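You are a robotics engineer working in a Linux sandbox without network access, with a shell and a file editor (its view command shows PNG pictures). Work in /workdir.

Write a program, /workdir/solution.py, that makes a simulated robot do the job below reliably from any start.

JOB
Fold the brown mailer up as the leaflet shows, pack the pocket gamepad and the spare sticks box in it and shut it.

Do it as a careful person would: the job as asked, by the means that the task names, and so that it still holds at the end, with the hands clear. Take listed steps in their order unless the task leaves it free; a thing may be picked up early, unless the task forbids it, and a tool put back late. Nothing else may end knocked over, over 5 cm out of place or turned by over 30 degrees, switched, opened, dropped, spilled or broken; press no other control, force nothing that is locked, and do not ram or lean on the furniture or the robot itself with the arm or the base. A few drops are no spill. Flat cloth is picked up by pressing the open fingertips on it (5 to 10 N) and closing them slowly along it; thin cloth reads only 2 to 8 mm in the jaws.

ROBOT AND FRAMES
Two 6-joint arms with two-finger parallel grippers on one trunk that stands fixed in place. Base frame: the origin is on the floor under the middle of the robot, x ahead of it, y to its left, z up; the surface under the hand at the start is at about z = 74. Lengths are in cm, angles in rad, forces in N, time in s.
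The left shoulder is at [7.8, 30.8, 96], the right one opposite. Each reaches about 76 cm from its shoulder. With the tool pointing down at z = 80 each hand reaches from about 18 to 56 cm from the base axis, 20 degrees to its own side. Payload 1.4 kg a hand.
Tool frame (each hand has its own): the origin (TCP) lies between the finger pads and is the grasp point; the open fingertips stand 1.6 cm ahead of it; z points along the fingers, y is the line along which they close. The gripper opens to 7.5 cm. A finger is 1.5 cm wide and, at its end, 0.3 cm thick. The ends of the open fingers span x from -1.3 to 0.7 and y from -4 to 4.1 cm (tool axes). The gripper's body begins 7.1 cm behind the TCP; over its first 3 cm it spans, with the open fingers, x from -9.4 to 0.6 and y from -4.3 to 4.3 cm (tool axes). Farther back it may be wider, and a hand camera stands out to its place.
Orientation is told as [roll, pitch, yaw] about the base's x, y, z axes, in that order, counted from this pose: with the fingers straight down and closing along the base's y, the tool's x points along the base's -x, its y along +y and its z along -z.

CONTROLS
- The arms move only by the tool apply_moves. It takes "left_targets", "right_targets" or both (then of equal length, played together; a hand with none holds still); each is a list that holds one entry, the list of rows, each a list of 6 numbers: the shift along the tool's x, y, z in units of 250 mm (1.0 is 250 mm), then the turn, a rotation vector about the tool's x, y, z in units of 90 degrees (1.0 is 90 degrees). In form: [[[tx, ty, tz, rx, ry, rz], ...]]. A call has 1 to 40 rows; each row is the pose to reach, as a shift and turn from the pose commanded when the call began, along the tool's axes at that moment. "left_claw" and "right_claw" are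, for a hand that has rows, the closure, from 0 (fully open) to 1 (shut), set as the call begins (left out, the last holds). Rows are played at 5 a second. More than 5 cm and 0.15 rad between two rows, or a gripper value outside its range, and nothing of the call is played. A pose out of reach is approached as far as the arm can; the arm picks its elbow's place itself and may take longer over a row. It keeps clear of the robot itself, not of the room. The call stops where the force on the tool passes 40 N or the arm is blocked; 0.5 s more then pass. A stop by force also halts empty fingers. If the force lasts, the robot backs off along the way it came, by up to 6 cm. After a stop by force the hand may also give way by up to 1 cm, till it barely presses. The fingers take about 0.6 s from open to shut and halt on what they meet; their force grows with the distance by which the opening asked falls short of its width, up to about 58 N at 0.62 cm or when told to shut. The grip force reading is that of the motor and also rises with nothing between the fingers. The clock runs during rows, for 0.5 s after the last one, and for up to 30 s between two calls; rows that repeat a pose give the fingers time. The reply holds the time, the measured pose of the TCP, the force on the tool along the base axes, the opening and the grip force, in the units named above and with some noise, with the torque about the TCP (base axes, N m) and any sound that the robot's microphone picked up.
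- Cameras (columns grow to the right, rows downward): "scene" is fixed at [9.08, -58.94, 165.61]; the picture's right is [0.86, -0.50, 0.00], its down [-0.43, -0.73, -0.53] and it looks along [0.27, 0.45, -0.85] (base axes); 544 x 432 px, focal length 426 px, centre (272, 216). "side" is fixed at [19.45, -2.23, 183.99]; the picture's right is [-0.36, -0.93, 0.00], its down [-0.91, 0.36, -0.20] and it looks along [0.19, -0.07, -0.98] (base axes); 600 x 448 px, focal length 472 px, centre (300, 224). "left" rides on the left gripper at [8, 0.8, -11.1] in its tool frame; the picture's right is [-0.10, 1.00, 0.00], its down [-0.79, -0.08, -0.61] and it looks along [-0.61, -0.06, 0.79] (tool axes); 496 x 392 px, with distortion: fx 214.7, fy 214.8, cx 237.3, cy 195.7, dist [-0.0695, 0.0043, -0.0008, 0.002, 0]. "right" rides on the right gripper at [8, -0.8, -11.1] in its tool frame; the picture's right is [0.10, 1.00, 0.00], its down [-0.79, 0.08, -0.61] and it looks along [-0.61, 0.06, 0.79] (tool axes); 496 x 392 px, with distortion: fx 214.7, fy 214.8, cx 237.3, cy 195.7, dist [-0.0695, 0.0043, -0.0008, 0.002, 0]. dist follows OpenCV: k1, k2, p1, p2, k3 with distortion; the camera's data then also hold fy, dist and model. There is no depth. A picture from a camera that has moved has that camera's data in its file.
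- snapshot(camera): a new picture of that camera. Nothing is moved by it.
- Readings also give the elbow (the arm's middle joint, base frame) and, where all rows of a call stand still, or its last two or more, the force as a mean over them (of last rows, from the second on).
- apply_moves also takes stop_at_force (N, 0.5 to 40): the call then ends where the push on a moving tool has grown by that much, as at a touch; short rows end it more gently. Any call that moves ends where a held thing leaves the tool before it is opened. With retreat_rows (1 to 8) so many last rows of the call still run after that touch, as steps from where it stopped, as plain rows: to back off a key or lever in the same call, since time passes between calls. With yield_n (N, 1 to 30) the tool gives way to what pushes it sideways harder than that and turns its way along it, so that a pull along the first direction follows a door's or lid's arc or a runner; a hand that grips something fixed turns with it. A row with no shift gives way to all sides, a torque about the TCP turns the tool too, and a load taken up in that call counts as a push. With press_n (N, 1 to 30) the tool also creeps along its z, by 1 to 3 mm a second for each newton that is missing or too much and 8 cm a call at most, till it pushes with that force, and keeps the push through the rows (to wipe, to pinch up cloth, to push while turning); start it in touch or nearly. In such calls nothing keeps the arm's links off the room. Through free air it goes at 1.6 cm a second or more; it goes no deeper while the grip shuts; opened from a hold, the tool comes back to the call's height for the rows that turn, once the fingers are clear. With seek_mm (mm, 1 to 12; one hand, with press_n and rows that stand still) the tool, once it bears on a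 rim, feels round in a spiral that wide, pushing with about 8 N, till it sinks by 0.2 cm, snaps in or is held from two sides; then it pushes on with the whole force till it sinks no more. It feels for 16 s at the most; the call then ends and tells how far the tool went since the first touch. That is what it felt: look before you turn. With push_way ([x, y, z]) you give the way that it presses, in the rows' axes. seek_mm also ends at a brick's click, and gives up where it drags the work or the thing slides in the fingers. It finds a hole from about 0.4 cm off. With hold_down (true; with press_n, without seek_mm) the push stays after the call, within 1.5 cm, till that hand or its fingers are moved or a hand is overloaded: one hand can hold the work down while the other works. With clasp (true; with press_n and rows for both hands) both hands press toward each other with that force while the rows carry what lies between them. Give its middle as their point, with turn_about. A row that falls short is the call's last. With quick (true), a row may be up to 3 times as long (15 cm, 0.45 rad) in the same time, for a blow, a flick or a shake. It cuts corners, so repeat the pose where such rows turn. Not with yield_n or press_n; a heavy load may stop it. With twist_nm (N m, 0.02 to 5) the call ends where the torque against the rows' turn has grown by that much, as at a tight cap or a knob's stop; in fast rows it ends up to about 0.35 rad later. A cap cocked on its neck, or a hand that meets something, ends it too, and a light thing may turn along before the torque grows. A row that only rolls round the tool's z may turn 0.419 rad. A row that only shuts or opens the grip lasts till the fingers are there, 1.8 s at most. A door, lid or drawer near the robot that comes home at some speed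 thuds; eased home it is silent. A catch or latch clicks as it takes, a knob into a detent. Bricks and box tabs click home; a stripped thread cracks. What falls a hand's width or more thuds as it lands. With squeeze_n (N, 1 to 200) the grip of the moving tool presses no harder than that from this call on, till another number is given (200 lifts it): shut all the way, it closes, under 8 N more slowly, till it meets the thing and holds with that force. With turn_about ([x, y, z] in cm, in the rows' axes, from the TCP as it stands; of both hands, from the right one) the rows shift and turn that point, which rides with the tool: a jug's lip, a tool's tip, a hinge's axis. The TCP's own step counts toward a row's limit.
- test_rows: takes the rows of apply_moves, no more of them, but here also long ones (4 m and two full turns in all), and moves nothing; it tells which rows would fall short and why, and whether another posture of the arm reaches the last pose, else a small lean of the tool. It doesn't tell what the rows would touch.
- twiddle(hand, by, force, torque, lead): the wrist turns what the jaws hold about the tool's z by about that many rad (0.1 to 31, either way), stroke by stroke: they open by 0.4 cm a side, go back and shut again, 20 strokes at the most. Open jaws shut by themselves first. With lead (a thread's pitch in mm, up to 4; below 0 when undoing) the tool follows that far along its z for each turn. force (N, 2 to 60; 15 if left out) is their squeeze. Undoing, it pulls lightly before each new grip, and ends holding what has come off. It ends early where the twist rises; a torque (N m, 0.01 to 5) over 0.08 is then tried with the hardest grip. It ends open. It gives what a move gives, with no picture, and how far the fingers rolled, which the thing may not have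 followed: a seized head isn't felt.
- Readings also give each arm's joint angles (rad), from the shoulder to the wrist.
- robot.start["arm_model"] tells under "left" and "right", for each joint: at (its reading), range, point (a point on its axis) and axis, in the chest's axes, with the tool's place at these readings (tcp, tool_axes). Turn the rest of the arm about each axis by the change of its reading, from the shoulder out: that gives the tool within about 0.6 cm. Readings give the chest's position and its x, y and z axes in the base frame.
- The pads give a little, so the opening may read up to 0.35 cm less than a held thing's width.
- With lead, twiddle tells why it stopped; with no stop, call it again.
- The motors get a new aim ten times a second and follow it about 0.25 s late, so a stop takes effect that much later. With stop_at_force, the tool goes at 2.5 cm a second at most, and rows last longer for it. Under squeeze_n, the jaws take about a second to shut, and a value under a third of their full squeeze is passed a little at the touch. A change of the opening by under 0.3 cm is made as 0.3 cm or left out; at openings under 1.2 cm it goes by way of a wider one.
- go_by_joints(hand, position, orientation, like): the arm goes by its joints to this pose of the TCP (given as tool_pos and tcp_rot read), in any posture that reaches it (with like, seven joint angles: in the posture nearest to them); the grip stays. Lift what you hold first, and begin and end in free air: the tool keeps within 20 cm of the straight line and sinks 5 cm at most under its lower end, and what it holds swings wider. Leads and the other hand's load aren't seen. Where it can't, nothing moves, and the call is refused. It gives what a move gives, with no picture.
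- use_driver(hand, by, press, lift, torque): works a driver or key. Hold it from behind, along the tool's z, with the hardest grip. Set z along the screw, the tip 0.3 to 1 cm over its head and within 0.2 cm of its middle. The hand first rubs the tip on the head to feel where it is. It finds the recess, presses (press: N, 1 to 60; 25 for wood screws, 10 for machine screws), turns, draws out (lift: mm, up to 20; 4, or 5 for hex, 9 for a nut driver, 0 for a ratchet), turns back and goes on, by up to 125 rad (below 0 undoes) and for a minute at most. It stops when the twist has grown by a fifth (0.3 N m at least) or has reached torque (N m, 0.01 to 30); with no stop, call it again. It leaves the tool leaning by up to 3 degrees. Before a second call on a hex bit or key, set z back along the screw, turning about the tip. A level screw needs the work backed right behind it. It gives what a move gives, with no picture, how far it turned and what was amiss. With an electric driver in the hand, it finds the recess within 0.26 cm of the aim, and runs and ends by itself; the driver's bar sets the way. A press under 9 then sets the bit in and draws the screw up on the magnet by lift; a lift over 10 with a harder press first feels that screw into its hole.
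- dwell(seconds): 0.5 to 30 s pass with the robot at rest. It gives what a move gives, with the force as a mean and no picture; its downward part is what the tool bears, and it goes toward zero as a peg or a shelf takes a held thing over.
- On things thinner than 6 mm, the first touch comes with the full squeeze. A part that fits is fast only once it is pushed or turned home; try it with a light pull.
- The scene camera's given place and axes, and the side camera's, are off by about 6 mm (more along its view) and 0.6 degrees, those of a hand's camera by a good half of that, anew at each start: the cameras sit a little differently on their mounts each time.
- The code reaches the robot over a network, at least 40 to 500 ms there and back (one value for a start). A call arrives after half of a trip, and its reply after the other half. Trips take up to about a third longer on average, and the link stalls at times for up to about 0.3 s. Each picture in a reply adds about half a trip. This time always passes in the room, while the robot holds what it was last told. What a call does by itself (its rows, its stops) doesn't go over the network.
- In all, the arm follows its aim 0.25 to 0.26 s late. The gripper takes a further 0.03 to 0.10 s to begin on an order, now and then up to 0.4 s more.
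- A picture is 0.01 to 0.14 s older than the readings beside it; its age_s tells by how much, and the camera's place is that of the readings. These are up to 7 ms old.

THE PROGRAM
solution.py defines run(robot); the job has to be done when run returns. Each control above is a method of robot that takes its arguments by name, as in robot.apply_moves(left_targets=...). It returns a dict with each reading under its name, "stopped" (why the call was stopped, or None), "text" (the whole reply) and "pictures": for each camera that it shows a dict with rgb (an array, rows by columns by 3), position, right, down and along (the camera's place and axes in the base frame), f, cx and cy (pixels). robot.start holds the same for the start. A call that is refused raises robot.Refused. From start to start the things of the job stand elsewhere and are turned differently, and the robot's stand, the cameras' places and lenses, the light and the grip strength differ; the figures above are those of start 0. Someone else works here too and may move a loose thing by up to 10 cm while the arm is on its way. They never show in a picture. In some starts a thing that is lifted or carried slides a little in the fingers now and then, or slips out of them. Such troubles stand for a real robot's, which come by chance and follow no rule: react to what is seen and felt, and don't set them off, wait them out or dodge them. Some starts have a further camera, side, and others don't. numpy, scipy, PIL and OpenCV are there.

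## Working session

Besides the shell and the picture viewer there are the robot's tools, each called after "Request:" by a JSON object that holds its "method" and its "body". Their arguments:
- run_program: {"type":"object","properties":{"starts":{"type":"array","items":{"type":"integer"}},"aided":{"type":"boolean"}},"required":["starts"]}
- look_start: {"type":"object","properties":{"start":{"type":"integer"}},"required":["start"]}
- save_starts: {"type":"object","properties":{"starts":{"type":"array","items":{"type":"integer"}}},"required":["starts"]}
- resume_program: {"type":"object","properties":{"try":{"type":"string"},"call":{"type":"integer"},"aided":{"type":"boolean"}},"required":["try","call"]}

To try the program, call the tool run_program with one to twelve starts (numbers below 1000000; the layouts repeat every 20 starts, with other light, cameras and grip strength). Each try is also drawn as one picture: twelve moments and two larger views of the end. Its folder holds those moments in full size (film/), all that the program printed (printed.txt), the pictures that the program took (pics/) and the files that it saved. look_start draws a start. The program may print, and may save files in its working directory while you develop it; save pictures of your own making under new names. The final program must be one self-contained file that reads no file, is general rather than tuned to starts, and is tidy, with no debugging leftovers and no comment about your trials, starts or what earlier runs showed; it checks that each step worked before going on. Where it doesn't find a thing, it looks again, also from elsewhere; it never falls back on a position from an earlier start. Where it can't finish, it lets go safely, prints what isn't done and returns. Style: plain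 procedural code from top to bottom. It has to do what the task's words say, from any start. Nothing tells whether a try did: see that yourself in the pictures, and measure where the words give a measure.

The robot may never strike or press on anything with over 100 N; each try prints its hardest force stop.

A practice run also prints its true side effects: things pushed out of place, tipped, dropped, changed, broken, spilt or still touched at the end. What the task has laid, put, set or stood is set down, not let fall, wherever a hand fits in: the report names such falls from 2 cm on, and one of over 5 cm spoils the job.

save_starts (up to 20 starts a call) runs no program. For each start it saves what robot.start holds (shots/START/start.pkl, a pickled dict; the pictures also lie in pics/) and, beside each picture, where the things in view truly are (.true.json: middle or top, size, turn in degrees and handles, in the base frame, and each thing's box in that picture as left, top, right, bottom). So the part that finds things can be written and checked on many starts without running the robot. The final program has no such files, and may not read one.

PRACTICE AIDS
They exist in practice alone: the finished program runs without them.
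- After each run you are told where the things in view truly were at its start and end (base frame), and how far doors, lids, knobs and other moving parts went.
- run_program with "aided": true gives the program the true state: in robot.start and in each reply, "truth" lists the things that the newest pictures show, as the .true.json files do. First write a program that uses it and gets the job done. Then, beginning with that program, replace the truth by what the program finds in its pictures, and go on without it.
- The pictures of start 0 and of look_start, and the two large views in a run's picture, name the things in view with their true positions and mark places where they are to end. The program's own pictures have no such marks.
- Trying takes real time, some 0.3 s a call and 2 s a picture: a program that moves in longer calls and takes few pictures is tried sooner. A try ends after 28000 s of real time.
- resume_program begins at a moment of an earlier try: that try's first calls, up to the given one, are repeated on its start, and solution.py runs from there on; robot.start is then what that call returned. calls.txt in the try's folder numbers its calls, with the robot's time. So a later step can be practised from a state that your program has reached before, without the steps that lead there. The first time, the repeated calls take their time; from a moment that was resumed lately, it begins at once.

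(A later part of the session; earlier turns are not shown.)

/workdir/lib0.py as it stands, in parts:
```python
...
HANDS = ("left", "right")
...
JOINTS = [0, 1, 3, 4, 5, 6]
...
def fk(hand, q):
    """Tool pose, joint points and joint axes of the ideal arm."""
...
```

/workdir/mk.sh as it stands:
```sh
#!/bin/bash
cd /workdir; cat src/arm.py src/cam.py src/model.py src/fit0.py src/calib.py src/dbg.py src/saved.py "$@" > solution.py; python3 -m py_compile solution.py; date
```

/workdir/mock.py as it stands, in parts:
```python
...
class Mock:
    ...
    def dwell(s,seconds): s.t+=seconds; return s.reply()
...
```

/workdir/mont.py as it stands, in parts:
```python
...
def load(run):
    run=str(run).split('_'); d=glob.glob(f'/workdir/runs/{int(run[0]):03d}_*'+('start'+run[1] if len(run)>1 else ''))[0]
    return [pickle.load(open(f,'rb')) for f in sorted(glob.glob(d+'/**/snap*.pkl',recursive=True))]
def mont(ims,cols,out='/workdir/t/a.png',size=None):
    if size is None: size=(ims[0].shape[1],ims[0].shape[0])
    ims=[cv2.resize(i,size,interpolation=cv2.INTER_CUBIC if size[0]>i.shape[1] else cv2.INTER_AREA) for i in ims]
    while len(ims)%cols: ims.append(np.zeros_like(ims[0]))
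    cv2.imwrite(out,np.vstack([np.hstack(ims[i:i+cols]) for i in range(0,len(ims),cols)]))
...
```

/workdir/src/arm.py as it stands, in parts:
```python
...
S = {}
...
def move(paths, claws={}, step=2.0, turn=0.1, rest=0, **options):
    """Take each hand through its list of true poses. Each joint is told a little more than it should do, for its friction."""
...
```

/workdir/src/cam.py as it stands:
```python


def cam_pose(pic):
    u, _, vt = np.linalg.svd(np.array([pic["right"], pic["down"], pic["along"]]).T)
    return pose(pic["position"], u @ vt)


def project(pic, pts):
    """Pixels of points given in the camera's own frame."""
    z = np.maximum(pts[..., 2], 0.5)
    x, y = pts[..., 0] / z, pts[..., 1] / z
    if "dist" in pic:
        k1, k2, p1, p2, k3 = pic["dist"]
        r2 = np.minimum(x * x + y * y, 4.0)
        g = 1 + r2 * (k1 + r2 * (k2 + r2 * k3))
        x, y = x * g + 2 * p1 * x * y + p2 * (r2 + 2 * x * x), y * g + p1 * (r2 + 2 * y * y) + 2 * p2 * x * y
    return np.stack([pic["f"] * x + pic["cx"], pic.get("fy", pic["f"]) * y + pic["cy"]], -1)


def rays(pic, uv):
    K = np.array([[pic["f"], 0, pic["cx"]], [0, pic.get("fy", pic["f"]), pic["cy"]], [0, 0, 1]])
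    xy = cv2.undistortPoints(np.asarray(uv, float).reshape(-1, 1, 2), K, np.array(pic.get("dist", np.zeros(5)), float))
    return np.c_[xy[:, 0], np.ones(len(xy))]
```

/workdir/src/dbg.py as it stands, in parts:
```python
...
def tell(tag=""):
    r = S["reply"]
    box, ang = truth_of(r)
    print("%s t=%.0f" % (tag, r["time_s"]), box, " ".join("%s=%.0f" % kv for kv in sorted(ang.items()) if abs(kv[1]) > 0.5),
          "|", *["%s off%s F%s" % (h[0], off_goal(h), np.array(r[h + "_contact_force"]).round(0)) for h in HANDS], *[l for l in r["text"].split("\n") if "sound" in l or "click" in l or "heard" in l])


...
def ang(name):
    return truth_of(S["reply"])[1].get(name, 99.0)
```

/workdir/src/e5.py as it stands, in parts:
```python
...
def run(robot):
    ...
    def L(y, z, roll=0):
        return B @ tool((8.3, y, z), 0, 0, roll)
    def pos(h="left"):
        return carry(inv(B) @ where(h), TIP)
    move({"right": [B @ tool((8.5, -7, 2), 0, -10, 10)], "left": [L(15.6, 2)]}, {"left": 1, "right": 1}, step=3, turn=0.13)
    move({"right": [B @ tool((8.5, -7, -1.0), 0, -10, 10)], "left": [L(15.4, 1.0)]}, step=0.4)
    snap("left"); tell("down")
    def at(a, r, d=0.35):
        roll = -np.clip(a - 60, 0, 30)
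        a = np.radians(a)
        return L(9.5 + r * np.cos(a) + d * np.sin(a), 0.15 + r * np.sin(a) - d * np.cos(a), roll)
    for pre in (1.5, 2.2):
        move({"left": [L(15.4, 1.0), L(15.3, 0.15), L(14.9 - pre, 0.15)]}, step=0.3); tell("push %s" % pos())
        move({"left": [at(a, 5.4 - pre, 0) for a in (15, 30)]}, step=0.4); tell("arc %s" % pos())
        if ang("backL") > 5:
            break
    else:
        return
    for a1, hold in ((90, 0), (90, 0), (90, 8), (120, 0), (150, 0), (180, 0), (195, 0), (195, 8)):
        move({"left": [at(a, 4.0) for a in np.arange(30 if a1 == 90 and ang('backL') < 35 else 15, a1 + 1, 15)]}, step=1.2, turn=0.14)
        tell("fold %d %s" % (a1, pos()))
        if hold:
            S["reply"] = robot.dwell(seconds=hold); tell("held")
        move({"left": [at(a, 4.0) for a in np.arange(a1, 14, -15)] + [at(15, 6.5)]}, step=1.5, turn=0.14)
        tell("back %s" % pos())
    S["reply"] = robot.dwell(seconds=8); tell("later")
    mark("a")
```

Request:
{"method": "resume_program", "body": {"try": "005_start12", "call": 41, "aided": true}}

```text
start 12: the program ran to its end; ended at 139 s after 25 calls; force stops 0; side effects: pk mailer back is still touched; picture: runs/014_start12/film.png
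truly, at the start (base frame, cm): brown mailer middle [32.8, -0.5, 74.1], turned -87.0 degrees; pocket gamepad middle [43.8, 21.8, 74.8], turned -158.0 degrees; brown mailer inside top [33.2, -0.5, 74.3], turned -87.0 degrees; spare sticks box middle [45.4, -32.0, 75.0], turned -119.0 degrees; brown mailer right wall top middle [33.5, -17.0, 74.1], turned to 0.0 degrees (shut 90.0, open 0.0); brown mailer right inner wall middle [33.6, -20.4, 74.1], turned to 0.0 degrees (shut 90.0, open 0.0); brown mailer left wall top middle [32.0, 15.9, 74.1], turned to 0.0 degrees (shut 90.0, open 0.0); brown mailer right outer wall middle [33.3, -13.5, 74.1], turned to -0.0 degrees (shut 90.0, open 0.0); brown mailer left inner wall middle [31.9, 19.4, 74.1], turned to 0.0 degrees (shut 90.0, open 0.0); brown mailer left outer wall middle [32.2, 12.5, 74.1], turned to -0.0 degrees (shut 90.0, open 0.0); brown mailer left back ear middle [40.9, 11.8, 74.1], turned to 0.0 degrees (shut 90.0, open 0.0); brown mailer right back ear middle [41.9, -12.1, 74.1], turned to 0.0 degrees (shut 90.0, open 0.0); brown mailer right front ear middle [24.6, -12.9, 74.1], turned to -0.0 degrees (shut 90.0, open 0.0); brown mailer left front ear middle [23.6, 11.1, 74.1], turned to -0.0 degrees (shut 90.0, open 0.0); brown mailer left lid wing middle [49.8, 11.3, 74.1], turned to 0.0 degrees (shut 90.0, open 0.0); brown mailer right lid wing middle [50.7, -10.8, 74.1], turned to 0.0 degrees (shut 90.0, open 0.0)
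truly, at the end (base frame, cm): brown mailer middle [32.8, -0.3, 74.2], turned -87.0 degrees; pocket gamepad middle [43.8, 21.8, 74.8], turned -158.0 degrees; brown mailer inside top [33.2, -0.3, 74.3], turned -87.0 degrees; spare sticks box middle [45.4, -32.0, 75.0], turned -119.0 degrees; brown mailer left back ear middle [41.0, 12.0, 74.3], turned to 3.5 degrees (shut 90.0, open 0.0); brown mailer right back ear middle [42.0, -11.9, 74.2], turned to 0.1 degrees (shut 90.0, open 0.0); brown mailer back wall middle [41.6, 0.1, 74.1], turned to 0.0 degrees (shut 90.0, open 0.0); brown mailer left wall top middle [32.1, 16.1, 74.2], turned to -0.0 degrees (shut 90.0, open 0.0); brown mailer left outer wall middle [32.3, 12.7, 74.2], turned to 0.0 degrees (shut 90.0, open 0.0); brown mailer left inner wall middle [32.0, 19.6, 74.2], turned to -0.0 degrees (shut 90.0, open 0.0); brown mailer right outer wall middle [33.4, -13.3, 74.2], turned to 0.0 degrees (shut 90.0, open 0.0); brown mailer right lid wing middle [50.8, -10.6, 74.2], turned to 0.1 degrees (shut 90.0, open 0.0); brown mailer left lid wing middle [49.8, 11.4, 74.2], turned to 0.1 degrees (shut 90.0, open 0.0); brown mailer lid middle [50.3, 0.4, 74.1], turned to 0.0 degrees (shut 90.0, open 0.0); brown mailer right wall top middle [33.6, -16.8, 74.2], turned to -0.0 degrees (shut 90.0, open 0.0); brown mailer right inner wall middle [33.7, -20.2, 74.2], turned to -0.0 degrees (shut 90.0, open 0.0)
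truly, parts that move: brown mailer right wall top turns from 90 (shut) to 0 (open) degrees: 0 at the start, 0 to 0 on the way, -0 at the end; brown mailer right inner wall turns from 90 (shut) to 0 (open) degrees: 0 at the start, 0 to 0 on the way, -0 at the end; brown mailer left wall top turns from 90 (shut) to 0 (open) degrees: 0 at the start, 0 to 0 on the way, -0 at the end; brown mailer right outer wall turns from 90 (shut) to 0 (open) degrees: -0 at the start, -0 to -0 on the way, 0 at the end; brown mailer left inner wall turns from 90 (shut) to 0 (open) degrees: 0 at the start, 0 to 0 on the way, -0 at the end; brown mailer left outer wall turns from 90 (shut) to 0 (open) degrees: -0 at the start, -0 to -0 on the way, 0 at the end; brown mailer left back ear turns from 90 (shut) to 0 (open) degrees: 0 at the start, 0 to 16.8 on the way, 3.5 at the end; brown mailer right back ear turns from 90 (shut) to 0 (open) degrees: 0 at the start, 0 to 0.1 on the way, 0.1 at the end
1   1.39] F[-2. -3. 11.]
fold 90 [8.12 9.92 4.03] t=62 [32.8 -0.5 74.2  2.   0. ] backL=3 | l off[-0.18  0.06 -0.12] F[ 4. -1. -0.] r off[-0.11 -0.09  1.39] F[-2. -2. 10.]
back [ 7.99 16.01  1.24] t=66 [32.8 -0.5 74.2  2.   0. ] backL=3 | l off[-0.32  0.13 -0.25] F[ 2. -2. -1.] r off[-0.13 -0.05  1.4 ] F[-2. -3. 11.]
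fold 90 [8.13 9.91 4.03] t=68 [32.8 -0.5 74.2  3.   0. ] backL=3 | l off[-0.17  0.05 -0.12] F[ 2. -1. -1.] r off[-0.13 -0.05  1.4 ] F[-2. -3. 10.]
held t=77 [32.8 -0.5 74.2  2.   0. ] backL=3 | l off[-0.21  0.06 -0.08] F[ 3. -1. -2.] r off[-0.13 -0.05  1.4 ] F[-2. -3. 11.]
back [ 8.02 15.85  1.42] t=80 [32.8 -0.5 74.2  2.   0. ] backL=3 | l off[-0.28 -0.03 -0.07] F[ 5. -1. -2.] r off[-0.15 -0.01  1.41] F[-2. -3. 11.]
fold 120 [8.22 7.88 3.73] t=83 [32.8 -0.4 74.2  3.   0. ] backL=3 | l off[-0.08  0.07 -0.06] F[-4.  0.  1.] r off[-0.11 -0.08  1.41] F[-0. -3. 10.]
back [ 7.98 15.93  1.29] t=87 [32.8 -0.4 74.2  3.   0. ] backL=3 | l off[-0.32  0.05 -0.21] F[ 3. -2. -2.] r off[-0.06 -0.06  1.41] F[-1. -3. 11.]
fold 150 [7.94 6.22 2.47] t=90 [32.8 -0.4 74.2  3.   0. ] backL=3 | l off[-0.36 -0.    0.01] F[-2.  1.  1.] r off[-0.09 -0.02  1.42] F[-2. -2. 11.]
back [ 7.99 15.85  1.2 ] t=94 [32.8 -0.4 74.2  3.   0. ] backL=3 | l off[-0.31 -0.03 -0.29] F[ 4. -1. -0.] r off[-0.09 -0.02  1.42] F[-2. -3. 12.]
fold 180 [8.24 5.63 0.44] t=98 [32.8 -0.4 74.2  3.   0. ] backL=3 | l off[-0.07  0.13 -0.06] F[-1.  1.  2.] r off[-0.1  -0.    1.42] F[-1. -3. 10.]
back [ 7.98 15.94  1.5 ] t=102 [32.8 -0.4 74.2  3.   0. ] backL=4 | l off[-0.32  0.06  0.  ] F[ 1. -0. -0.] r off[-0.1  -0.    1.42] F[-3. -3. 11.]
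fold 195 [8.17 5.75 0.29] t=107 [32.8 -0.4 74.2  3.   0. ] backL=4 | l off[-0.14  0.19  0.84] F[-2.  2.  7.] r off[-0.05  0.02  1.43] F[-1. -2. 10.]
back [ 8.07 15.83  1.17] t=111 [32.8 -0.4 74.2  3.   0. ] backL=4 | l off[-0.23 -0.05 -0.33] F[ 2. -2. -0.] r off[-0.11  0.03  1.36] F[-2. -4. 10.]
fold 195 [8.15 5.61 0.35] t=115 [32.8 -0.3 74.2  3.   0. ] backL=4 | l off[-0.16  0.06  0.9 ] F[-4.  3.  7.] r off[-0.11  0.03  1.36] F[-1. -3. 10.]
held t=124 [32.8 -0.3 74.2  3.   0. ] backL=4 | l off[-0.06  0.12  0.89] F[-4.  3.  7.] r off[-0.11  0.03  1.36] F[-1. -3. 10.]
back [ 7.9  15.99  1.27] t=128 [32.8 -0.3 74.2  3.   0. ] backL=4 | l off[-0.4   0.1  -0.22] F[ 2. -1. -1.] r off[-0.11  0.03  1.36] F[-1. -3. 10.]
later t=137 [32.8 -0.3 74.2  3.   0. ] backL=4 | l off[-0.38  0.1  -0.19] F[ 2. -1. -1.] r off[-0.11  0.03  1.36] F[-1. -2. 11.]
MARK a call 25 t 138.5
```

```bash
cd /workdir && cut -c1-130 runs/014_start12/printed.txt | head -12
```

```text
down t=49 [32.8 -0.5 74.2  3.   0. ]  | l off[-0.18  0.11  0.  ] F[0. 1. 2.] r off[-0.1  -0.16  1.38] F[-1. -3. 10.]
push [ 8.14 14.87  0.06] t=53 [32.8 -0.5 74.2  2.   0. ]  | l off[-0.22  1.46 -0.09] F[-3.  5.  3.] r off[-0.1  -0.16  1.38] F[-3.
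arc [ 8.16 14.65  1.63] t=55 [32.8 -0.5 74.2  2.   0. ] backL=17 | l off[-0.21  1.76 -0.47] F[ 2.  3. -1.] r off[-0.12 -0.12  1.38
fold 90 [8.22 9.99 4.01] t=57 [32.8 -0.5 74.2  2.   0. ] backL=3 | l off[-0.08  0.14 -0.14] F[ 6. -2. -2.] r off[-0.12 -0.12  1.38
back [ 7.86 15.96  1.25] t=60 [32.8 -0.5 74.2  2.   0. ] backL=3 | l off[-0.44  0.07 -0.25] F[ 4. -2. -1.] r off[-0.13 -0.1   1.39
fold 90 [8.12 9.92 4.03] t=62 [32.8 -0.5 74.2  2.   0. ] backL=3 | l off[-0.18  0.06 -0.12] F[ 4. -1. -0.] r off[-0.11 -0.09  1.39
back [ 7.99 16.01  1.24] t=66 [32.8 -0.5 74.2  2.   0. ] backL=3 | l off[-0.32  0.13 -0.25] F[ 2. -2. -1.] r off[-0.13 -0.05  1.4 
fold 90 [8.13 9.91 4.03] t=68 [32.8 -0.5 74.2  3.   0. ] backL=3 | l off[-0.17  0.05 -0.12] F[ 2. -1. -1.] r off[-0.13 -0.05  1.4 
held t=77 [32.8 -0.5 74.2  2.   0. ] backL=3 | l off[-0.21  0.06 -0.08] F[ 3. -1. -2.] r off[-0.13 -0.05  1.4 ] F[-2. -3. 11.]
back [ 8.02 15.85  1.42] t=80 [32.8 -0.5 74.2  2.   0. ] backL=3 | l off[-0.28 -0.03 -0.07] F[ 5. -1. -2.] r off[-0.15 -0.01  1.41
fold 120 [8.22 7.88 3.73] t=83 [32.8 -0.4 74.2  3.   0. ] backL=3 | l off[-0.08  0.07 -0.06] F[-4.  0.  1.] r off[-0.11 -0.08  1.4
back [ 7.98 15.93  1.29] t=87 [32.8 -0.4 74.2  3.   0. ] backL=3 | l off[-0.32  0.05 -0.21] F[ 3. -2. -2.] r off[-0.06 -0.06  1.41
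```

```bash
cd /workdir && python3 - <<'EOF'
s=open('/workdir/src/e5.py').read()
a=s.index('    for pre in'); b=s.index('    S["reply"] = robot.dwell(seconds=8); tell("later")')
s=s[:a]+'''    pre = 1.7
    move({"left": [L(15.4, 1.0), L(15.3, 0.15), L(14.9 - pre, 0.15)]}, step=0.3); tell("push %s" % pos())
    def arc(a):
        a = np.radians(a)
        return L(9.5 + 5.3 * np.cos(a) - pre, 0.15 + 5.3 * np.sin(a))
    move({"left": [arc(a) for a in (15, 30, 45)]}, step=0.5); tell("arc %s" % pos())
    move({"left": [arc(a) for a in (60, 75)]}, step=0.5); tell("arc %s" % pos())
    if ang("backL") < 45:
        return
    move({"left": [at(60, 7.5), at(15, 7), at(10, 6.5)]}, step=1.5); tell("free")
    if ang("backL") < 15:
        return
    for a1, hold in ((90, 0), (90, 0), (90, 8), (120, 0), (150, 0), (180, 0), (195, 0), (195, 8)):
        a0 = max(12, ang("backL") - 15)
        move({"left": [at(a0, 6)] + [at(a, 4.0) for a in np.linspace(a0, a1, 8)]}, step=1.3, turn=0.14)
        tell("fold %d %s" % (a1, pos()))
        if hold:
            S["reply"] = robot.dwell(seconds=hold); tell("held")
        move({"left": [at(a, 4.0) for a in np.linspace(a1, a0, 6)] + [at(a0, 6)]}, step=2, turn=0.14)
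        tell("back %s" % pos())
'''+s[b:]
open('/workdir/src/e5.py','w').write(s)
EOF
./mk.sh src/e5.py && python3 mock.py
```

```text
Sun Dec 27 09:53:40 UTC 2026
mock ok: time 84 calls 29
left min [0.23 0.13 1.4  0.32 1.11 0.23] max [0.52 0.85 2.08 0.94 1.62 0.59]
right min [0.24 0.12 1.68 0.4  1.45 0.23] max [0.49 0.81 2.08 0.9  1.55 0.41]
```

Request:
{"method": "resume_program", "body": {"try": "005_start12", "call": 41, "aided": true}}

```text
start 12: the program ran to its end; ended at 57 s after 6 calls; force stops 0; side effects: pk mailer back is still touched; picture: runs/015_start12/film.png
truly, at the start (base frame, cm): brown mailer middle [32.8, -0.5, 74.1], turned -87.0 degrees; pocket gamepad middle [43.8, 21.8, 74.8], turned -158.0 degrees; brown mailer inside top [33.2, -0.5, 74.3], turned -87.0 degrees; spare sticks box middle [45.4, -32.0, 75.0], turned -119.0 degrees; brown mailer right wall top middle [33.5, -17.0, 74.1], turned to 0.0 degrees (shut 90.0, open 0.0); brown mailer right inner wall middle [33.6, -20.4, 74.1], turned to 0.0 degrees (shut 90.0, open 0.0); brown mailer left wall top middle [32.0, 15.9, 74.1], turned to 0.0 degrees (shut 90.0, open 0.0); brown mailer right outer wall middle [33.3, -13.5, 74.1], turned to -0.0 degrees (shut 90.0, open 0.0); brown mailer left inner wall middle [31.9, 19.4, 74.1], turned to 0.0 degrees (shut 90.0, open 0.0); brown mailer left outer wall middle [32.2, 12.5, 74.1], turned to -0.0 degrees (shut 90.0, open 0.0); brown mailer left back ear middle [40.9, 11.8, 74.1], turned to 0.0 degrees (shut 90.0, open 0.0); brown mailer right back ear middle [41.9, -12.1, 74.1], turned to 0.0 degrees (shut 90.0, open 0.0); brown mailer right front ear middle [24.6, -12.9, 74.1], turned to -0.0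 degrees (shut 90.0, open 0.0); brown mailer left front ear middle [23.6, 11.1, 74.1], turned to -0.0 degrees (shut 90.0, open 0.0); brown mailer left lid wing middle [49.8, 11.3, 74.1], turned to 0.0 degrees (shut 90.0, open 0.0); brown mailer right lid wing middle [50.7, -10.8, 74.1], turned to 0.0 degrees (shut 90.0, open 0.0)
truly, at the end (base frame, cm): brown mailer middle [32.8, -0.5, 74.2], turned -87.0 degrees; pocket gamepad middle [43.8, 21.8, 74.8], turned -158.0 degrees; brown mailer inside top [33.2, -0.5, 74.3], turned -87.0 degrees; spare sticks box middle [45.4, -32.0, 75.0], turned -119.0 degrees; brown mailer right back ear middle [42.0, -12.1, 74.1], turned to 0.0 degrees (shut 90.0, open 0.0); brown mailer left back ear middle [40.9, 11.7, 75.0], turned to 18.7 degrees (shut 90.0, open 0.0); brown mailer back wall middle [41.6, -0.1, 74.1], turned to 0.0 degrees (shut 90.0, open 0.0); brown mailer right outer wall middle [33.3, -13.5, 74.2], turned to 0.0 degrees (shut 90.0, open 0.0); brown mailer right lid wing middle [50.7, -10.8, 74.1], turned to 0.0 degrees (shut 90.0, open 0.0); brown mailer left lid wing middle [49.8, 11.3, 74.2], turned to 0.0 degrees (shut 90.0, open 0.0); brown mailer left outer wall middle [32.2, 12.5, 74.2], turned to -0.0 degrees (shut 90.0, open 0.0); brown mailer lid middle [50.2, 0.2, 74.1], turned to 0.0 degrees (shut 90.0, open 0.0); brown mailer right wall top middle [33.5, -17.0, 74.2], turned to -0.0 degrees (shut 90.0, open 0.0); brown mailer left wall top middle [32.1, 16.0, 74.2], turned to -0.0 degrees (shut 90.0, open 0.0); brown mailer right inner wall middle [33.6, -20.4, 74.2], turned to -0.0 degrees (shut 90.0, open 0.0); brown mailer left inner wall middle [31.9, 19.4, 74.2], turned to -0.0 degrees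 (shut 90.0, open 0.0)
truly, parts that move: brown mailer right wall top turns from 90 (shut) to 0 (open) degrees: 0 at the start, 0 to 0 on the way, -0 at the end; brown mailer right inner wall turns from 90 (shut) to 0 (open) degrees: 0 at the start, 0 to 0 on the way, -0 at the end; brown mailer left wall top turns from 90 (shut) to 0 (open) degrees: 0 at the start, 0 to 0 on the way, -0 at the end; brown mailer right outer wall turns from 90 (shut) to 0 (open) degrees: -0 at the start, -0 to -0 on the way, 0 at the end; brown mailer left inner wall turns from 90 (shut) to 0 (open) degrees: 0 at the start, 0 to 0 on the way, -0 at the end; brown mailer left outer wall turns from 90 (shut) to 0 (open) degrees: -0 at the start, -0 to -0 on the way, -0 at the end; brown mailer left back ear turns from 90 (shut) to 0 (open) degrees: 0 at the start, 0 to 45.9 on the way, 18.7 at the end; brown mailer right back ear turns from 90 (shut) to 0 (open) degrees: 0 at the start, 0 to 0 on the way, 0 at the end
down t=49 [32.8 -0.5 74.2  3.   0. ]  | l off[-0.15  0.01 -0.01] F[1. 0. 2.] r off[-0.07 -0.11  1.37] F[-1. -3. 10.]
push [ 7.99 14.87  0.05] t=53 [32.8 -0.5 74.2  3.   0. ]  | l off[-0.38  1.66 -0.1 ] F[-4.  5.  3.] r off[-0.03 -0.18  1.37] F[-3. -3. 11.]
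arc [ 8.07 13.28  3.87] t=55 [32.8 -0.5 74.2  3.   0. ] backL=46 | l off[-0.3   1.72 -0.02] F[1. 2. 1.] r off[-0.05 -0.15  1.38] F[-1. -3. 11.]
arc [8.55 9.4  5.25] t=57 [32.8 -0.5 74.2  3.   0. ] backL=19 | l off[ 0.24  0.24 -0.02] F[-3.  2.  1.] r off[-0.05 -0.15  1.38] F[-1. -2. 12.]
```

```bash
cd /workdir && cut -c1-130 runs/015_start12/printed.txt | head -12
```

```text
down t=49 [32.8 -0.5 74.2  3.   0. ]  | l off[-0.15  0.01 -0.01] F[1. 0. 2.] r off[-0.07 -0.11  1.37] F[-1. -3. 10.]
push [ 7.99 14.87  0.05] t=53 [32.8 -0.5 74.2  3.   0. ]  | l off[-0.38  1.66 -0.1 ] F[-4.  5.  3.] r off[-0.03 -0.18  1.37] F[-3.
arc [ 8.07 13.28  3.87] t=55 [32.8 -0.5 74.2  3.   0. ] backL=46 | l off[-0.3   1.72 -0.02] F[1. 2. 1.] r off[-0.05 -0.15  1.38] F
arc [8.55 9.4  5.25] t=57 [32.8 -0.5 74.2  3.   0. ] backL=19 | l off[ 0.24  0.24 -0.02] F[-3.  2.  1.] r off[-0.05 -0.15  1.38] F
```

```bash
cd /workdir && python3 - <<'EOF'
s=open('/workdir/src/e5.py').read()
a=s.index('    def arc(a)'); b=s.index('    S["reply"] = robot.dwell(seconds=8); tell("later")')
s=s[:a]+'''    def arc(a, pre, h=0):
        a = np.radians(a)
        return L(9.5 + (5.2 - pre) * np.cos(a) + 0.2 + 0.2 * h, 0.15 + (5.2 - pre) * np.sin(a) - h)
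    move({"left": [arc(a, pre) for a in (15, 30, 45, 55, 65)]}, step=0.5); tell("arc %s" % pos())
    if ang("backL") < 35:
        return
    move({"left": [arc(55, -2.5), arc(20, -2), arc(15, -1.5, 0.8)]}, step=1.5); tell("free")
    if ang("backL") < 15:
        return
    for a1, hold in ((90, 0), (90, 0), (90, 8), (120, 0), (150, 0), (180, 0), (195, 0), (195, 8)):
        a0 = ang("backL")
        path = [arc(min(a0, 60), -1.5, 1.2)] + [arc(a, 0.5, 1.2) for a in np.arange(a0, 75, 12)] + [at(a, 4.0) for a in np.linspace(80, a1, 1 + (a1 - 80) // 10)]
        move({"left": path}, step=1.0, turn=0.14)
        tell("fold %d %s" % (a1, pos()))
        if ang("backL") < 70:
            return
        if hold:
            S["reply"] = robot.dwell(seconds=hold); tell("held")
        move({"left": [at(a, 4.2) for a in np.linspace(a1, 60, 4)] + [at(35, 7)]}, step=2, turn=0.14)
        tell("back %s" % pos())
'''+s[b:]
open('/workdir/src/e5.py','w').write(s)
EOF
sed -i 's/get(name, 99.0)/get(name, 75.0)/' src/dbg.py; ./mk.sh src/e5.py && python3 mock.py
```

```text
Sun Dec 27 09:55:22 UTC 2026
mock ok: time 90 calls 28
left min [0.23 0.13 1.49 0.31 1.11 0.23] max [0.48 0.85 2.08 0.91 1.62 0.55]
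right min [0.24 0.12 1.68 0.4  1.45 0.23] max [0.49 0.81 2.08 0.9  1.55 0.41]
```

Request:
{"method": "resume_program", "body": {"try": "005_start12", "call": 41, "aided": true}}

```text
start 12: the program ran to its end; ended at 58 s after 6 calls; force stops 0; side effects: pk mailer back is still touched; picture: runs/016_start12/film.png
truly, at the start (base frame, cm): brown mailer middle [32.8, -0.5, 74.1], turned -87.0 degrees; pocket gamepad middle [43.8, 21.8, 74.8], turned -158.0 degrees; brown mailer inside top [33.2, -0.5, 74.3], turned -87.0 degrees; spare sticks box middle [45.4, -32.0, 75.0], turned -119.0 degrees; brown mailer right wall top middle [33.5, -17.0, 74.1], turned to 0.0 degrees (shut 90.0, open 0.0); brown mailer right inner wall middle [33.6, -20.4, 74.1], turned to 0.0 degrees (shut 90.0, open 0.0); brown mailer left wall top middle [32.0, 15.9, 74.1], turned to 0.0 degrees (shut 90.0, open 0.0); brown mailer right outer wall middle [33.3, -13.5, 74.1], turned to -0.0 degrees (shut 90.0, open 0.0); brown mailer left inner wall middle [31.9, 19.4, 74.1], turned to 0.0 degrees (shut 90.0, open 0.0); brown mailer left outer wall middle [32.2, 12.5, 74.1], turned to -0.0 degrees (shut 90.0, open 0.0); brown mailer left back ear middle [40.9, 11.8, 74.1], turned to 0.0 degrees (shut 90.0, open 0.0); brown mailer right back ear middle [41.9, -12.1, 74.1], turned to 0.0 degrees (shut 90.0, open 0.0); brown mailer right front ear middle [24.6, -12.9, 74.1], turned to -0.0 degrees (shut 90.0, open 0.0); brown mailer left front ear middle [23.6, 11.1, 74.1], turned to -0.0 degrees (shut 90.0, open 0.0); brown mailer left lid wing middle [49.8, 11.3, 74.1], turned to 0.0 degrees (shut 90.0, open 0.0); brown mailer right lid wing middle [50.7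, -10.8, 74.1], turned to 0.0 degrees (shut 90.0, open 0.0)
truly, at the end (base frame, cm): brown mailer middle [32.8, -0.5, 74.2], turned -88.0 degrees; pocket gamepad middle [43.8, 21.8, 74.8], turned -158.0 degrees; brown mailer inside top [33.2, -0.5, 74.3], turned -88.0 degrees; spare sticks box middle [45.4, -32.0, 75.0], turned -119.0 degrees; brown mailer right back ear middle [42.0, -12.1, 74.1], turned to 0.0 degrees (shut 90.0, open 0.0); brown mailer left back ear middle [40.9, 11.8, 74.7], turned to 12.5 degrees (shut 90.0, open 0.0); brown mailer back wall middle [41.6, -0.1, 74.1], turned to 0.0 degrees (shut 90.0, open 0.0); brown mailer left wall top middle [32.1, 16.0, 74.2], turned to -0.0 degrees (shut 90.0, open 0.0); brown mailer left inner wall middle [31.9, 19.4, 74.2], turned to -0.0 degrees (shut 90.0, open 0.0); brown mailer left outer wall middle [32.2, 12.5, 74.2], turned to -0.0 degrees (shut 90.0, open 0.0); brown mailer right outer wall middle [33.3, -13.5, 74.2], turned to 0.0 degrees (shut 90.0, open 0.0); brown mailer right lid wing middle [50.7, -10.8, 74.2], turned to 0.0 degrees (shut 90.0, open 0.0); brown mailer left lid wing middle [49.8, 11.3, 74.2], turned to 0.0 degrees (shut 90.0, open 0.0); brown mailer lid middle [50.2, 0.2, 74.1], turned to 0.0 degrees (shut 90.0, open 0.0); brown mailer right wall top middle [33.5, -17.0, 74.2], turned to -0.0 degrees (shut 90.0, open 0.0); brown mailer right inner wall middle [33.6, -20.4, 74.2], turned to -0.0 degrees (shut 90.0, open 0.0)
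truly, parts that move: brown mailer right wall top turns from 90 (shut) to 0 (open) degrees: 0 at the start, 0 to 0 on the way, -0 at the end; brown mailer right inner wall turns from 90 (shut) to 0 (open) degrees: 0 at the start, 0 to 0 on the way, -0 at the end; brown mailer left wall top turns from 90 (shut) to 0 (open) degrees: 0 at the start, 0 to 0 on the way, -0 at the end; brown mailer right outer wall turns from 90 (shut) to 0 (open) degrees: -0 at the start, -0 to -0 on the way, 0 at the end; brown mailer left inner wall turns from 90 (shut) to 0 (open) degrees: 0 at the start, 0 to 0 on the way, -0 at the end; brown mailer left outer wall turns from 90 (shut) to 0 (open) degrees: -0 at the start, -0 to -0 on the way, -0 at the end; brown mailer left back ear turns from 90 (shut) to 0 (open) degrees: 0 at the start, 0 to 35.7 on the way, 12.5 at the end; brown mailer right back ear turns from 90 (shut) to 0 (open) degrees: 0 at the start, 0 to 0 on the way, 0 at the end
down t=49 [32.8 -0.5 74.2  3.   0. ]  | l off[-0.13  0.1  -0.01] F[0. 1. 2.] r off[-0.08 -0.14  1.38] F[-1. -3. 10.]
push [ 8.12 14.82  0.1 ] t=53 [32.8 -0.5 74.2  2.   0. ]  | l off[-0.24  1.61 -0.05] F[-3.  5.  3.] r off[-0.08 -0.14  1.38] F[-4. -3. 11.]
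arc [ 8.15 13.82  3.14] t=55 [32.8 -0.5 74.2  2.   0. ] backL=36 | l off[-0.26  2.63 -0.18] F[-0.  5.  2.] r off[-0.1  -0.11  1.39] F[-2. -4. 11.]
free t=58 [32.8 -0.5 74.2  2.   0. ] backL=12 | l off[ 0.04  0.41 -0.14] F[ 1. -1.  2.] r off[-0.1  -0.11  1.39] F[-1. -2. 12.]
```

```bash
cd /workdir && cut -c1-130 runs/016_start12/printed.txt | head -12
```

```text
down t=49 [32.8 -0.5 74.2  3.   0. ]  | l off[-0.13  0.1  -0.01] F[0. 1. 2.] r off[-0.08 -0.14  1.38] F[-1. -3. 10.]
push [ 8.12 14.82  0.1 ] t=53 [32.8 -0.5 74.2  2.   0. ]  | l off[-0.24  1.61 -0.05] F[-3.  5.  3.] r off[-0.08 -0.14  1.38] F[-4.
arc [ 8.15 13.82  3.14] t=55 [32.8 -0.5 74.2  2.   0. ] backL=36 | l off[-0.26  2.63 -0.18] F[-0.  5.  2.] r off[-0.1  -0.11  1.39
free t=58 [32.8 -0.5 74.2  2.   0. ] backL=12 | l off[ 0.04  0.41 -0.14] F[ 1. -1.  2.] r off[-0.1  -0.11  1.39] F[-1. -2. 12.]
```

```bash
cd /workdir && python3 - <<'EOF'
s=open('/workdir/src/e5.py').read()
a=s.index('    def arc(a'); b=s.index('    for a1, hold')
s=s[:a]+'''    def arc(a, pre, h=0, roll=0):
        a = np.radians(a)
        return L(9.5 + 5.2 * np.cos(a) + 0.2 - pre, 0.15 + 5.2 * np.sin(a) - h, roll)
    move({"left": [arc(a, pre) for a in (15, 30, 45)]}, step=0.5); tell("arc %s" % pos())
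    if ang("backL") < 35:
        return
    move({"left": [arc(45, -2.5), arc(20, -1.5, 1.2, -30)]}, step=1.5); tell("free")
    if ang("backL") < 12:
        return
'''+s[b:]
s=s.replace("path = [arc(min(a0, 60), -1.5, 1.2)] + [arc(a, 0.5, 1.2) for a in np.arange(a0, 75, 12)]","path = [arc(min(a0, 60), -1.0, 1.3, -30)] + [arc(a, 0.8, 1.3, -30) for a in np.arange(a0, 75, 12)]")
s=s.replace("roll = -np.clip(a - 60, 0, 30)","roll = -30")
open('/workdir/src/e5.py','w').write(s)
EOF
./mk.sh src/e5.py && python3 mock.py
```

```text
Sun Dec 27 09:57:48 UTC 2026
mock ok: time 83 calls 28
left min [0.14 0.13 1.5  0.31 1.09 0.23] max [0.47 0.85 2.08 0.91 1.62 0.54]
right min [0.24 0.12 1.68 0.4  1.45 0.23] max [0.49 0.81 2.08 0.9  1.55 0.41]
```

Request:
{"method": "resume_program", "body": {"try": "005_start12", "call": 41, "aided": true}}

```text
start 12: the program ran to its end; ended at 133 s after 26 calls; force stops 0; side effects: pk mailer back is still touched; picture: runs/017_start12/film.png
truly, at the start (base frame, cm): brown mailer middle [32.8, -0.5, 74.1], turned -87.0 degrees; pocket gamepad middle [43.8, 21.8, 74.8], turned -158.0 degrees; brown mailer inside top [33.2, -0.5, 74.3], turned -87.0 degrees; spare sticks box middle [45.4, -32.0, 75.0], turned -119.0 degrees; brown mailer right wall top middle [33.5, -17.0, 74.1], turned to 0.0 degrees (shut 90.0, open 0.0); brown mailer right inner wall middle [33.6, -20.4, 74.1], turned to 0.0 degrees (shut 90.0, open 0.0); brown mailer left wall top middle [32.0, 15.9, 74.1], turned to 0.0 degrees (shut 90.0, open 0.0); brown mailer right outer wall middle [33.3, -13.5, 74.1], turned to -0.0 degrees (shut 90.0, open 0.0); brown mailer left inner wall middle [31.9, 19.4, 74.1], turned to 0.0 degrees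 (shut 90.0, open 0.0); brown mailer left outer wall middle [32.2, 12.5, 74.1], turned to -0.0 degrees (shut 90.0, open 0.0); brown mailer left back ear middle [40.9, 11.8, 74.1], turned to 0.0 degrees (shut 90.0, open 0.0); brown mailer right back ear middle [41.9, -12.1, 74.1], turned to 0.0 degrees (shut 90.0, open 0.0); brown mailer right front ear middle [24.6, -12.9, 74.1], turned to -0.0 degrees (shut 90.0, open 0.0); brown mailer left front ear middle [23.6, 11.1, 74.1], turned to -0.0 degrees (shut 90.0, open 0.0); brown mailer left lid wing middle [49.8, 11.3, 74.1], turned to 0.0 degrees (shut 90.0, open 0.0); brown mailer right lid wing middle [50.7, -10.8, 74.1], turned to 0.0 degrees (shut 90.0, open 0.0)
truly, at the end (base frame, cm): brown mailer middle [32.8, -0.4, 74.2], turned -88.0 degrees; pocket gamepad middle [43.8, 21.8, 74.8], turned -158.0 degrees; brown mailer inside top [33.2, -0.4, 74.3], turned -88.0 degrees; spare sticks box middle [45.4, -32.0, 75.0], turned -119.0 degrees; brown mailer right back ear middle [42.0, -12.0, 74.2], turned to 0.1 degrees (shut 90.0, open 0.0); brown mailer left back ear middle [41.1, 8.8, 76.6], turned to 103.5 degrees (shut 90.0, open 0.0); brown mailer back wall middle [41.6, -0.1, 74.1], turned to 0.0 degrees (shut 90.0, open 0.0); brown mailer left wall top middle [32.1, 16.1, 74.2], turned to -0.0 degrees (shut 90.0, open 0.0); brown mailer left outer wall middle [32.3, 12.6, 74.2], turned to 0.0 degrees (shut 90.0, open 0.0); brown mailer right outer wall middle [33.4, -13.4, 74.2], turned to 0.0 degrees (shut 90.0, open 0.0); brown mailer left inner wall middle [32.0, 19.5, 74.2], turned to -0.0 degrees (shut 90.0, open 0.0); brown mailer right lid wing middle [50.8, -10.7, 74.2], turned to 0.1 degrees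 (shut 90.0, open 0.0); brown mailer left lid wing middle [49.8, 11.3, 74.2], turned to 0.1 degrees (shut 90.0, open 0.0); brown mailer lid middle [50.3, 0.3, 74.1], turned to 0.0 degrees (shut 90.0, open 0.0); brown mailer right wall top middle [33.5, -16.9, 74.2], turned to -0.0 degrees (shut 90.0, open 0.0); brown mailer right inner wall middle [33.7, -20.3, 74.2], turned to -0.0 degrees (shut 90.0, open 0.0)
truly, parts that move: brown mailer right wall top turns from 90 (shut) to 0 (open) degrees: 0 at the start, 0 to 0 on the way, -0 at the end; brown mailer right inner wall turns from 90 (shut) to 0 (open) degrees: 0 at the start, 0 to 0 on the way, -0 at the end; brown mailer left wall top turns from 90 (shut) to 0 (open) degrees: 0 at the start, 0 to 0 on the way, -0 at the end; brown mailer right outer wall turns from 90 (shut) to 0 (open) degrees: -0 at the start, -0 to -0 on the way, 0 at the end; brown mailer left inner wall turns from 90 (shut) to 0 (open) degrees: 0 at the start, 0 to 0 on the way, -0 at the end; brown mailer left outer wall turns from 90 (shut) to 0 (open) degrees: -0 at the start, -0 to -0 on the way, 0 at the end; brown mailer left back ear turns from 90 (shut) to 0 (open) degrees: 0 at the start, 0 to 172 on the way, 103.5 at the end; brown mailer right back ear turns from 90 (shut) to 0 (open) degrees: 0 at the start, 0 to 0.1 on the way, 0.1 at the end
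d 90 [ 8.09 10.55  3.44] t=66 [32.8 -0.5 74.2  3.   0. ] backL=78 | l off[-0.24  0.69 -0.71] F[-4.  2.  0.] r off[-0.11 -0.09  1.39] F[-2. -2. 11.]
back [ 8.04 15.56  3.7 ] t=68 [32.8 -0.5 74.2  3.   0. ] backL=41 | l off[-0.27  0.12 -0.18] F[ 5. -1. -2.] r off[-0.11 -0.09  1.39] F[-2. -3. 10.]
fold 90 [ 8.08 10.32  3.51] t=71 [32.8 -0.5 74.2  2.   0. ] backL=82 | l off[-0.24  0.46 -0.64] F[-3.  1. -1.] r off[-0.01 -0.09  1.44] F[-1. -3. 10.]
held t=80 [32.8 -0.5 74.2  2.   0. ] backL=83 | l off[-0.17  0.44 -0.6 ] F[-2.  1.  0.] r off[-0.01 -0.09  1.44] F[-2. -4. 10.]
back [ 8.12 15.33  3.66] t=82 [32.8 -0.5 74.2  2.   0. ] backL=48 | l off[-0.17 -0.11 -0.22] F[ 3. -1. -3.] r off[-0.01 -0.09  1.44] F[-2. -4. 11.]
fold 120 [8.19 8.3  3.61] t=85 [32.8 -0.5 74.2  2.   0. ] backL=114 | l off[-0.13  0.5  -0.18] F[-3.  3.  1.] r off[-0.05 -0.11  1.36] F[-2. -3. 10.]
back [ 8.34 15.77  3.61] t=87 [32.8 -0.5 74.2  2.   0. ] backL=57 | l off[ 0.03  0.33 -0.26] F[ 5. -2. -3.] r off[-0.07 -0.07  1.37] F[-2. -3. 10.]
fold 150 [8.18 6.58 2.26] t=91 [32.8 -0.5 74.2  2.   0. ] backL=147 | l off[-0.14  0.36 -0.19] F[-3.  3.  2.] r off[-0.07 -0.07  1.37] F[-2. -3. 11.]
back [ 8.13 15.37  3.6 ] t=94 [32.8 -0.4 74.2  2.   0. ] backL=76 | l off[-0.17 -0.07 -0.28] F[ 5. -2. -2.] r off[-0.07 -0.07  1.37] F[-3. -3. 11.]
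fold 180 [8.11 5.8  0.9 ] t=98 [32.8 -0.4 74.2  2.   0. ] backL=172 | l off[-0.2   0.29  0.4 ] F[-2.  2.  2.] r off[-0.07 -0.07  1.37] F[-1. -3. 11.]
back [ 8.06 15.46  3.63] t=100 [32.8 -0.4 74.2  2.   0. ] backL=91 | l off[-0.24  0.01 -0.25] F[ 2. -1.  0.] r off[-0.07 -0.07  1.37] F[-2. -4. 12.]
fold 195 [8.21 5.82 0.77] t=105 [32.8 -0.4 74.2  2.   0. ] backL=172 | l off[-0.1   0.27  1.31] F[1. 2. 9.] r off[-0.07 -0.07  1.37] F[-1. -2. 11.]
back [ 7.99 15.51  3.74] t=107 [32.8 -0.4 74.2  2.   0. ] backL=97 | l off[-0.31  0.06 -0.14] F[-1. -1. -0.] r off[-0.1  -0.03  1.38] F[-1. -4. 12.]
fold 195 [8.17 5.82 0.81] t=112 [32.8 -0.4 74.2  2.   0. ] backL=172 | l off[-0.14  0.27  1.36] F[-1.  3.  8.] r off[-0.1  -0.03  1.38] F[-2. -2. 10.]
held t=120 [32.8 -0.4 74.2  2.   0. ] backL=172 | l off[-0.11  0.31  1.38] F[-1.  4.  9.] r off[-0.05  0.    1.38] F[-2. -2. 10.]
back [ 8.2  15.41  3.67] t=123 [32.8 -0.4 74.2  2.   0. ] backL=104 | l off[-0.1  -0.03 -0.21] F[ 6. -1. -1.] r off[-0.1  -0.02  1.38] F[-1. -4. 12.]
later t=132 [32.8 -0.4 74.2  2.   0. ] backL=104 | l off[-0.25 -0.   -0.2 ] F[ 2. -1. -2.] r off[-0.06 -0.    1.4 ] F[-1. -3. 12.]
MARK a call 26 t 133.1
```

```bash
cd /workdir && cut -c1-130 runs/017_start12/printed.txt | head -12
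```

```text
down t=49 [32.8 -0.5 74.2  3.   0. ]  | l off[-0.13  0.1  -0.01] F[0. 1. 2.] r off[-0.08 -0.14  1.38] F[-1. -3. 10.]
push [ 8.12 14.83  0.1 ] t=53 [32.8 -0.5 74.2  3.   0. ]  | l off[-0.24  1.62 -0.05] F[-2.  5.  4.] r off[-0.08 -0.14  1.38] F[-4.
arc [ 8.06 13.34  3.81] t=55 [32.8 -0.5 74.2  3.   0. ] backL=45 | l off[-0.31  1.65 -0.02] F[1. 2. 1.] r off[-0.1  -0.11  1.39] F
free t=58 [32.8 -0.5 74.2  3.   0. ] backL=18 | l off[-0.22 -0.05 -0.19] F[ 1. -1.  2.] r off[-0.1  -0.11  1.39] F[-1. -3. 12.]
fold 90 [ 8.16 10.48  3.71] t=61 [32.8 -0.5 74.2  3.   0. ] backL=80 | l off[-0.16  0.62 -0.44] F[-2.  2.  0.] r off[-0.1  -0.11  
back [ 8.01 15.59  3.6 ] t=63 [32.8 -0.5 74.2  3.   0. ] backL=39 | l off[-0.3   0.15 -0.28] F[ 3. -0. -1.] r off[-0.11 -0.09  1.3
fold 90 [ 8.09 10.55  3.44] t=66 [32.8 -0.5 74.2  3.   0. ] backL=78 | l off[-0.24  0.69 -0.71] F[-4.  2.  0.] r off[-0.11 -0.09  
back [ 8.04 15.56  3.7 ] t=68 [32.8 -0.5 74.2  3.   0. ] backL=41 | l off[-0.27  0.12 -0.18] F[ 5. -1. -2.] r off[-0.11 -0.09  1.3
fold 90 [ 8.08 10.32  3.51] t=71 [32.8 -0.5 74.2  2.   0. ] backL=82 | l off[-0.24  0.46 -0.64] F[-3.  1. -1.] r off[-0.01 -0.09  
held t=80 [32.8 -0.5 74.2  2.   0. ] backL=83 | l off[-0.17  0.44 -0.6 ] F[-2.  1.  0.] r off[-0.01 -0.09  1.44] F[-2. -4. 10.]
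back [ 8.12 15.33  3.66] t=82 [32.8 -0.5 74.2  2.   0. ] backL=48 | l off[-0.17 -0.11 -0.22] F[ 3. -1. -3.] r off[-0.01 -0.09  1.4
fold 120 [8.19 8.3  3.61] t=85 [32.8 -0.5 74.2  2.   0. ] backL=114 | l off[-0.13  0.5  -0.18] F[-3.  3.  1.] r off[-0.05 -0.11  1
```

```bash
cd /workdir && cat > t/stiff.py <<'EOF'
import sys; sys.path.insert(0,'/workdir')
import numpy as np, mont, lib0
from lib0 import *
np.set_printoptions(precision=3,suppress=True,linewidth=200)
X=[];Y=[]
for run in ('5','9','10','11','12','13','14','15','16','17'):
    for v in mont.load(run):
        S.update(v['S']); r=v['last']
        for h in HANDS:
            q=np.array(r[h+'_joint angles'])[JOINTS]
            T,p,a=fk(h,q)
            F=np.array(r[h+'_contact_force']); M=np.array(r[h+'_torque'])
            tau=np.cross(a,T[:3,3]-p)@F/100+a@M
            X.append(q-S['told'][h]); Y.append(tau)
X=np.array(X);Y=np.array(Y)
for j in range(6):
    k=X[:,j]@Y[:,j]/(X[:,j]@X[:,j]); print(j,'k',round(k,1),'res',(Y[:,j]-k*X[:,j]).std().round(3),'range',Y[:,j].min().round(2),Y[:,j].max().round(2), 'dq',np.degrees(X[:,j]).min().round(2),np.degrees(X[:,j]).max().round(2))
EOF
python3 t/stiff.py; python3 -c "import mujoco" ; pip list 2>/dev/null | head -40
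```

```text
0 k 58.0 res 0.241 range -1.32 0.56 dq -1.27 0.51
1 k 62.7 res 0.71 range -4.88 0.6 dq -3.74 1.12
2 k 59.2 res 0.401 range -1.22 1.45 dq -1.18 1.0
3 k 9.5 res 0.449 range -0.64 1.49 dq -1.12 3.76
4 k 9.9 res 0.129 range -0.25 0.75 dq -1.11 3.54
5 k 7.0 res 0.059 range -0.24 0.11 dq -1.62 0.97
```

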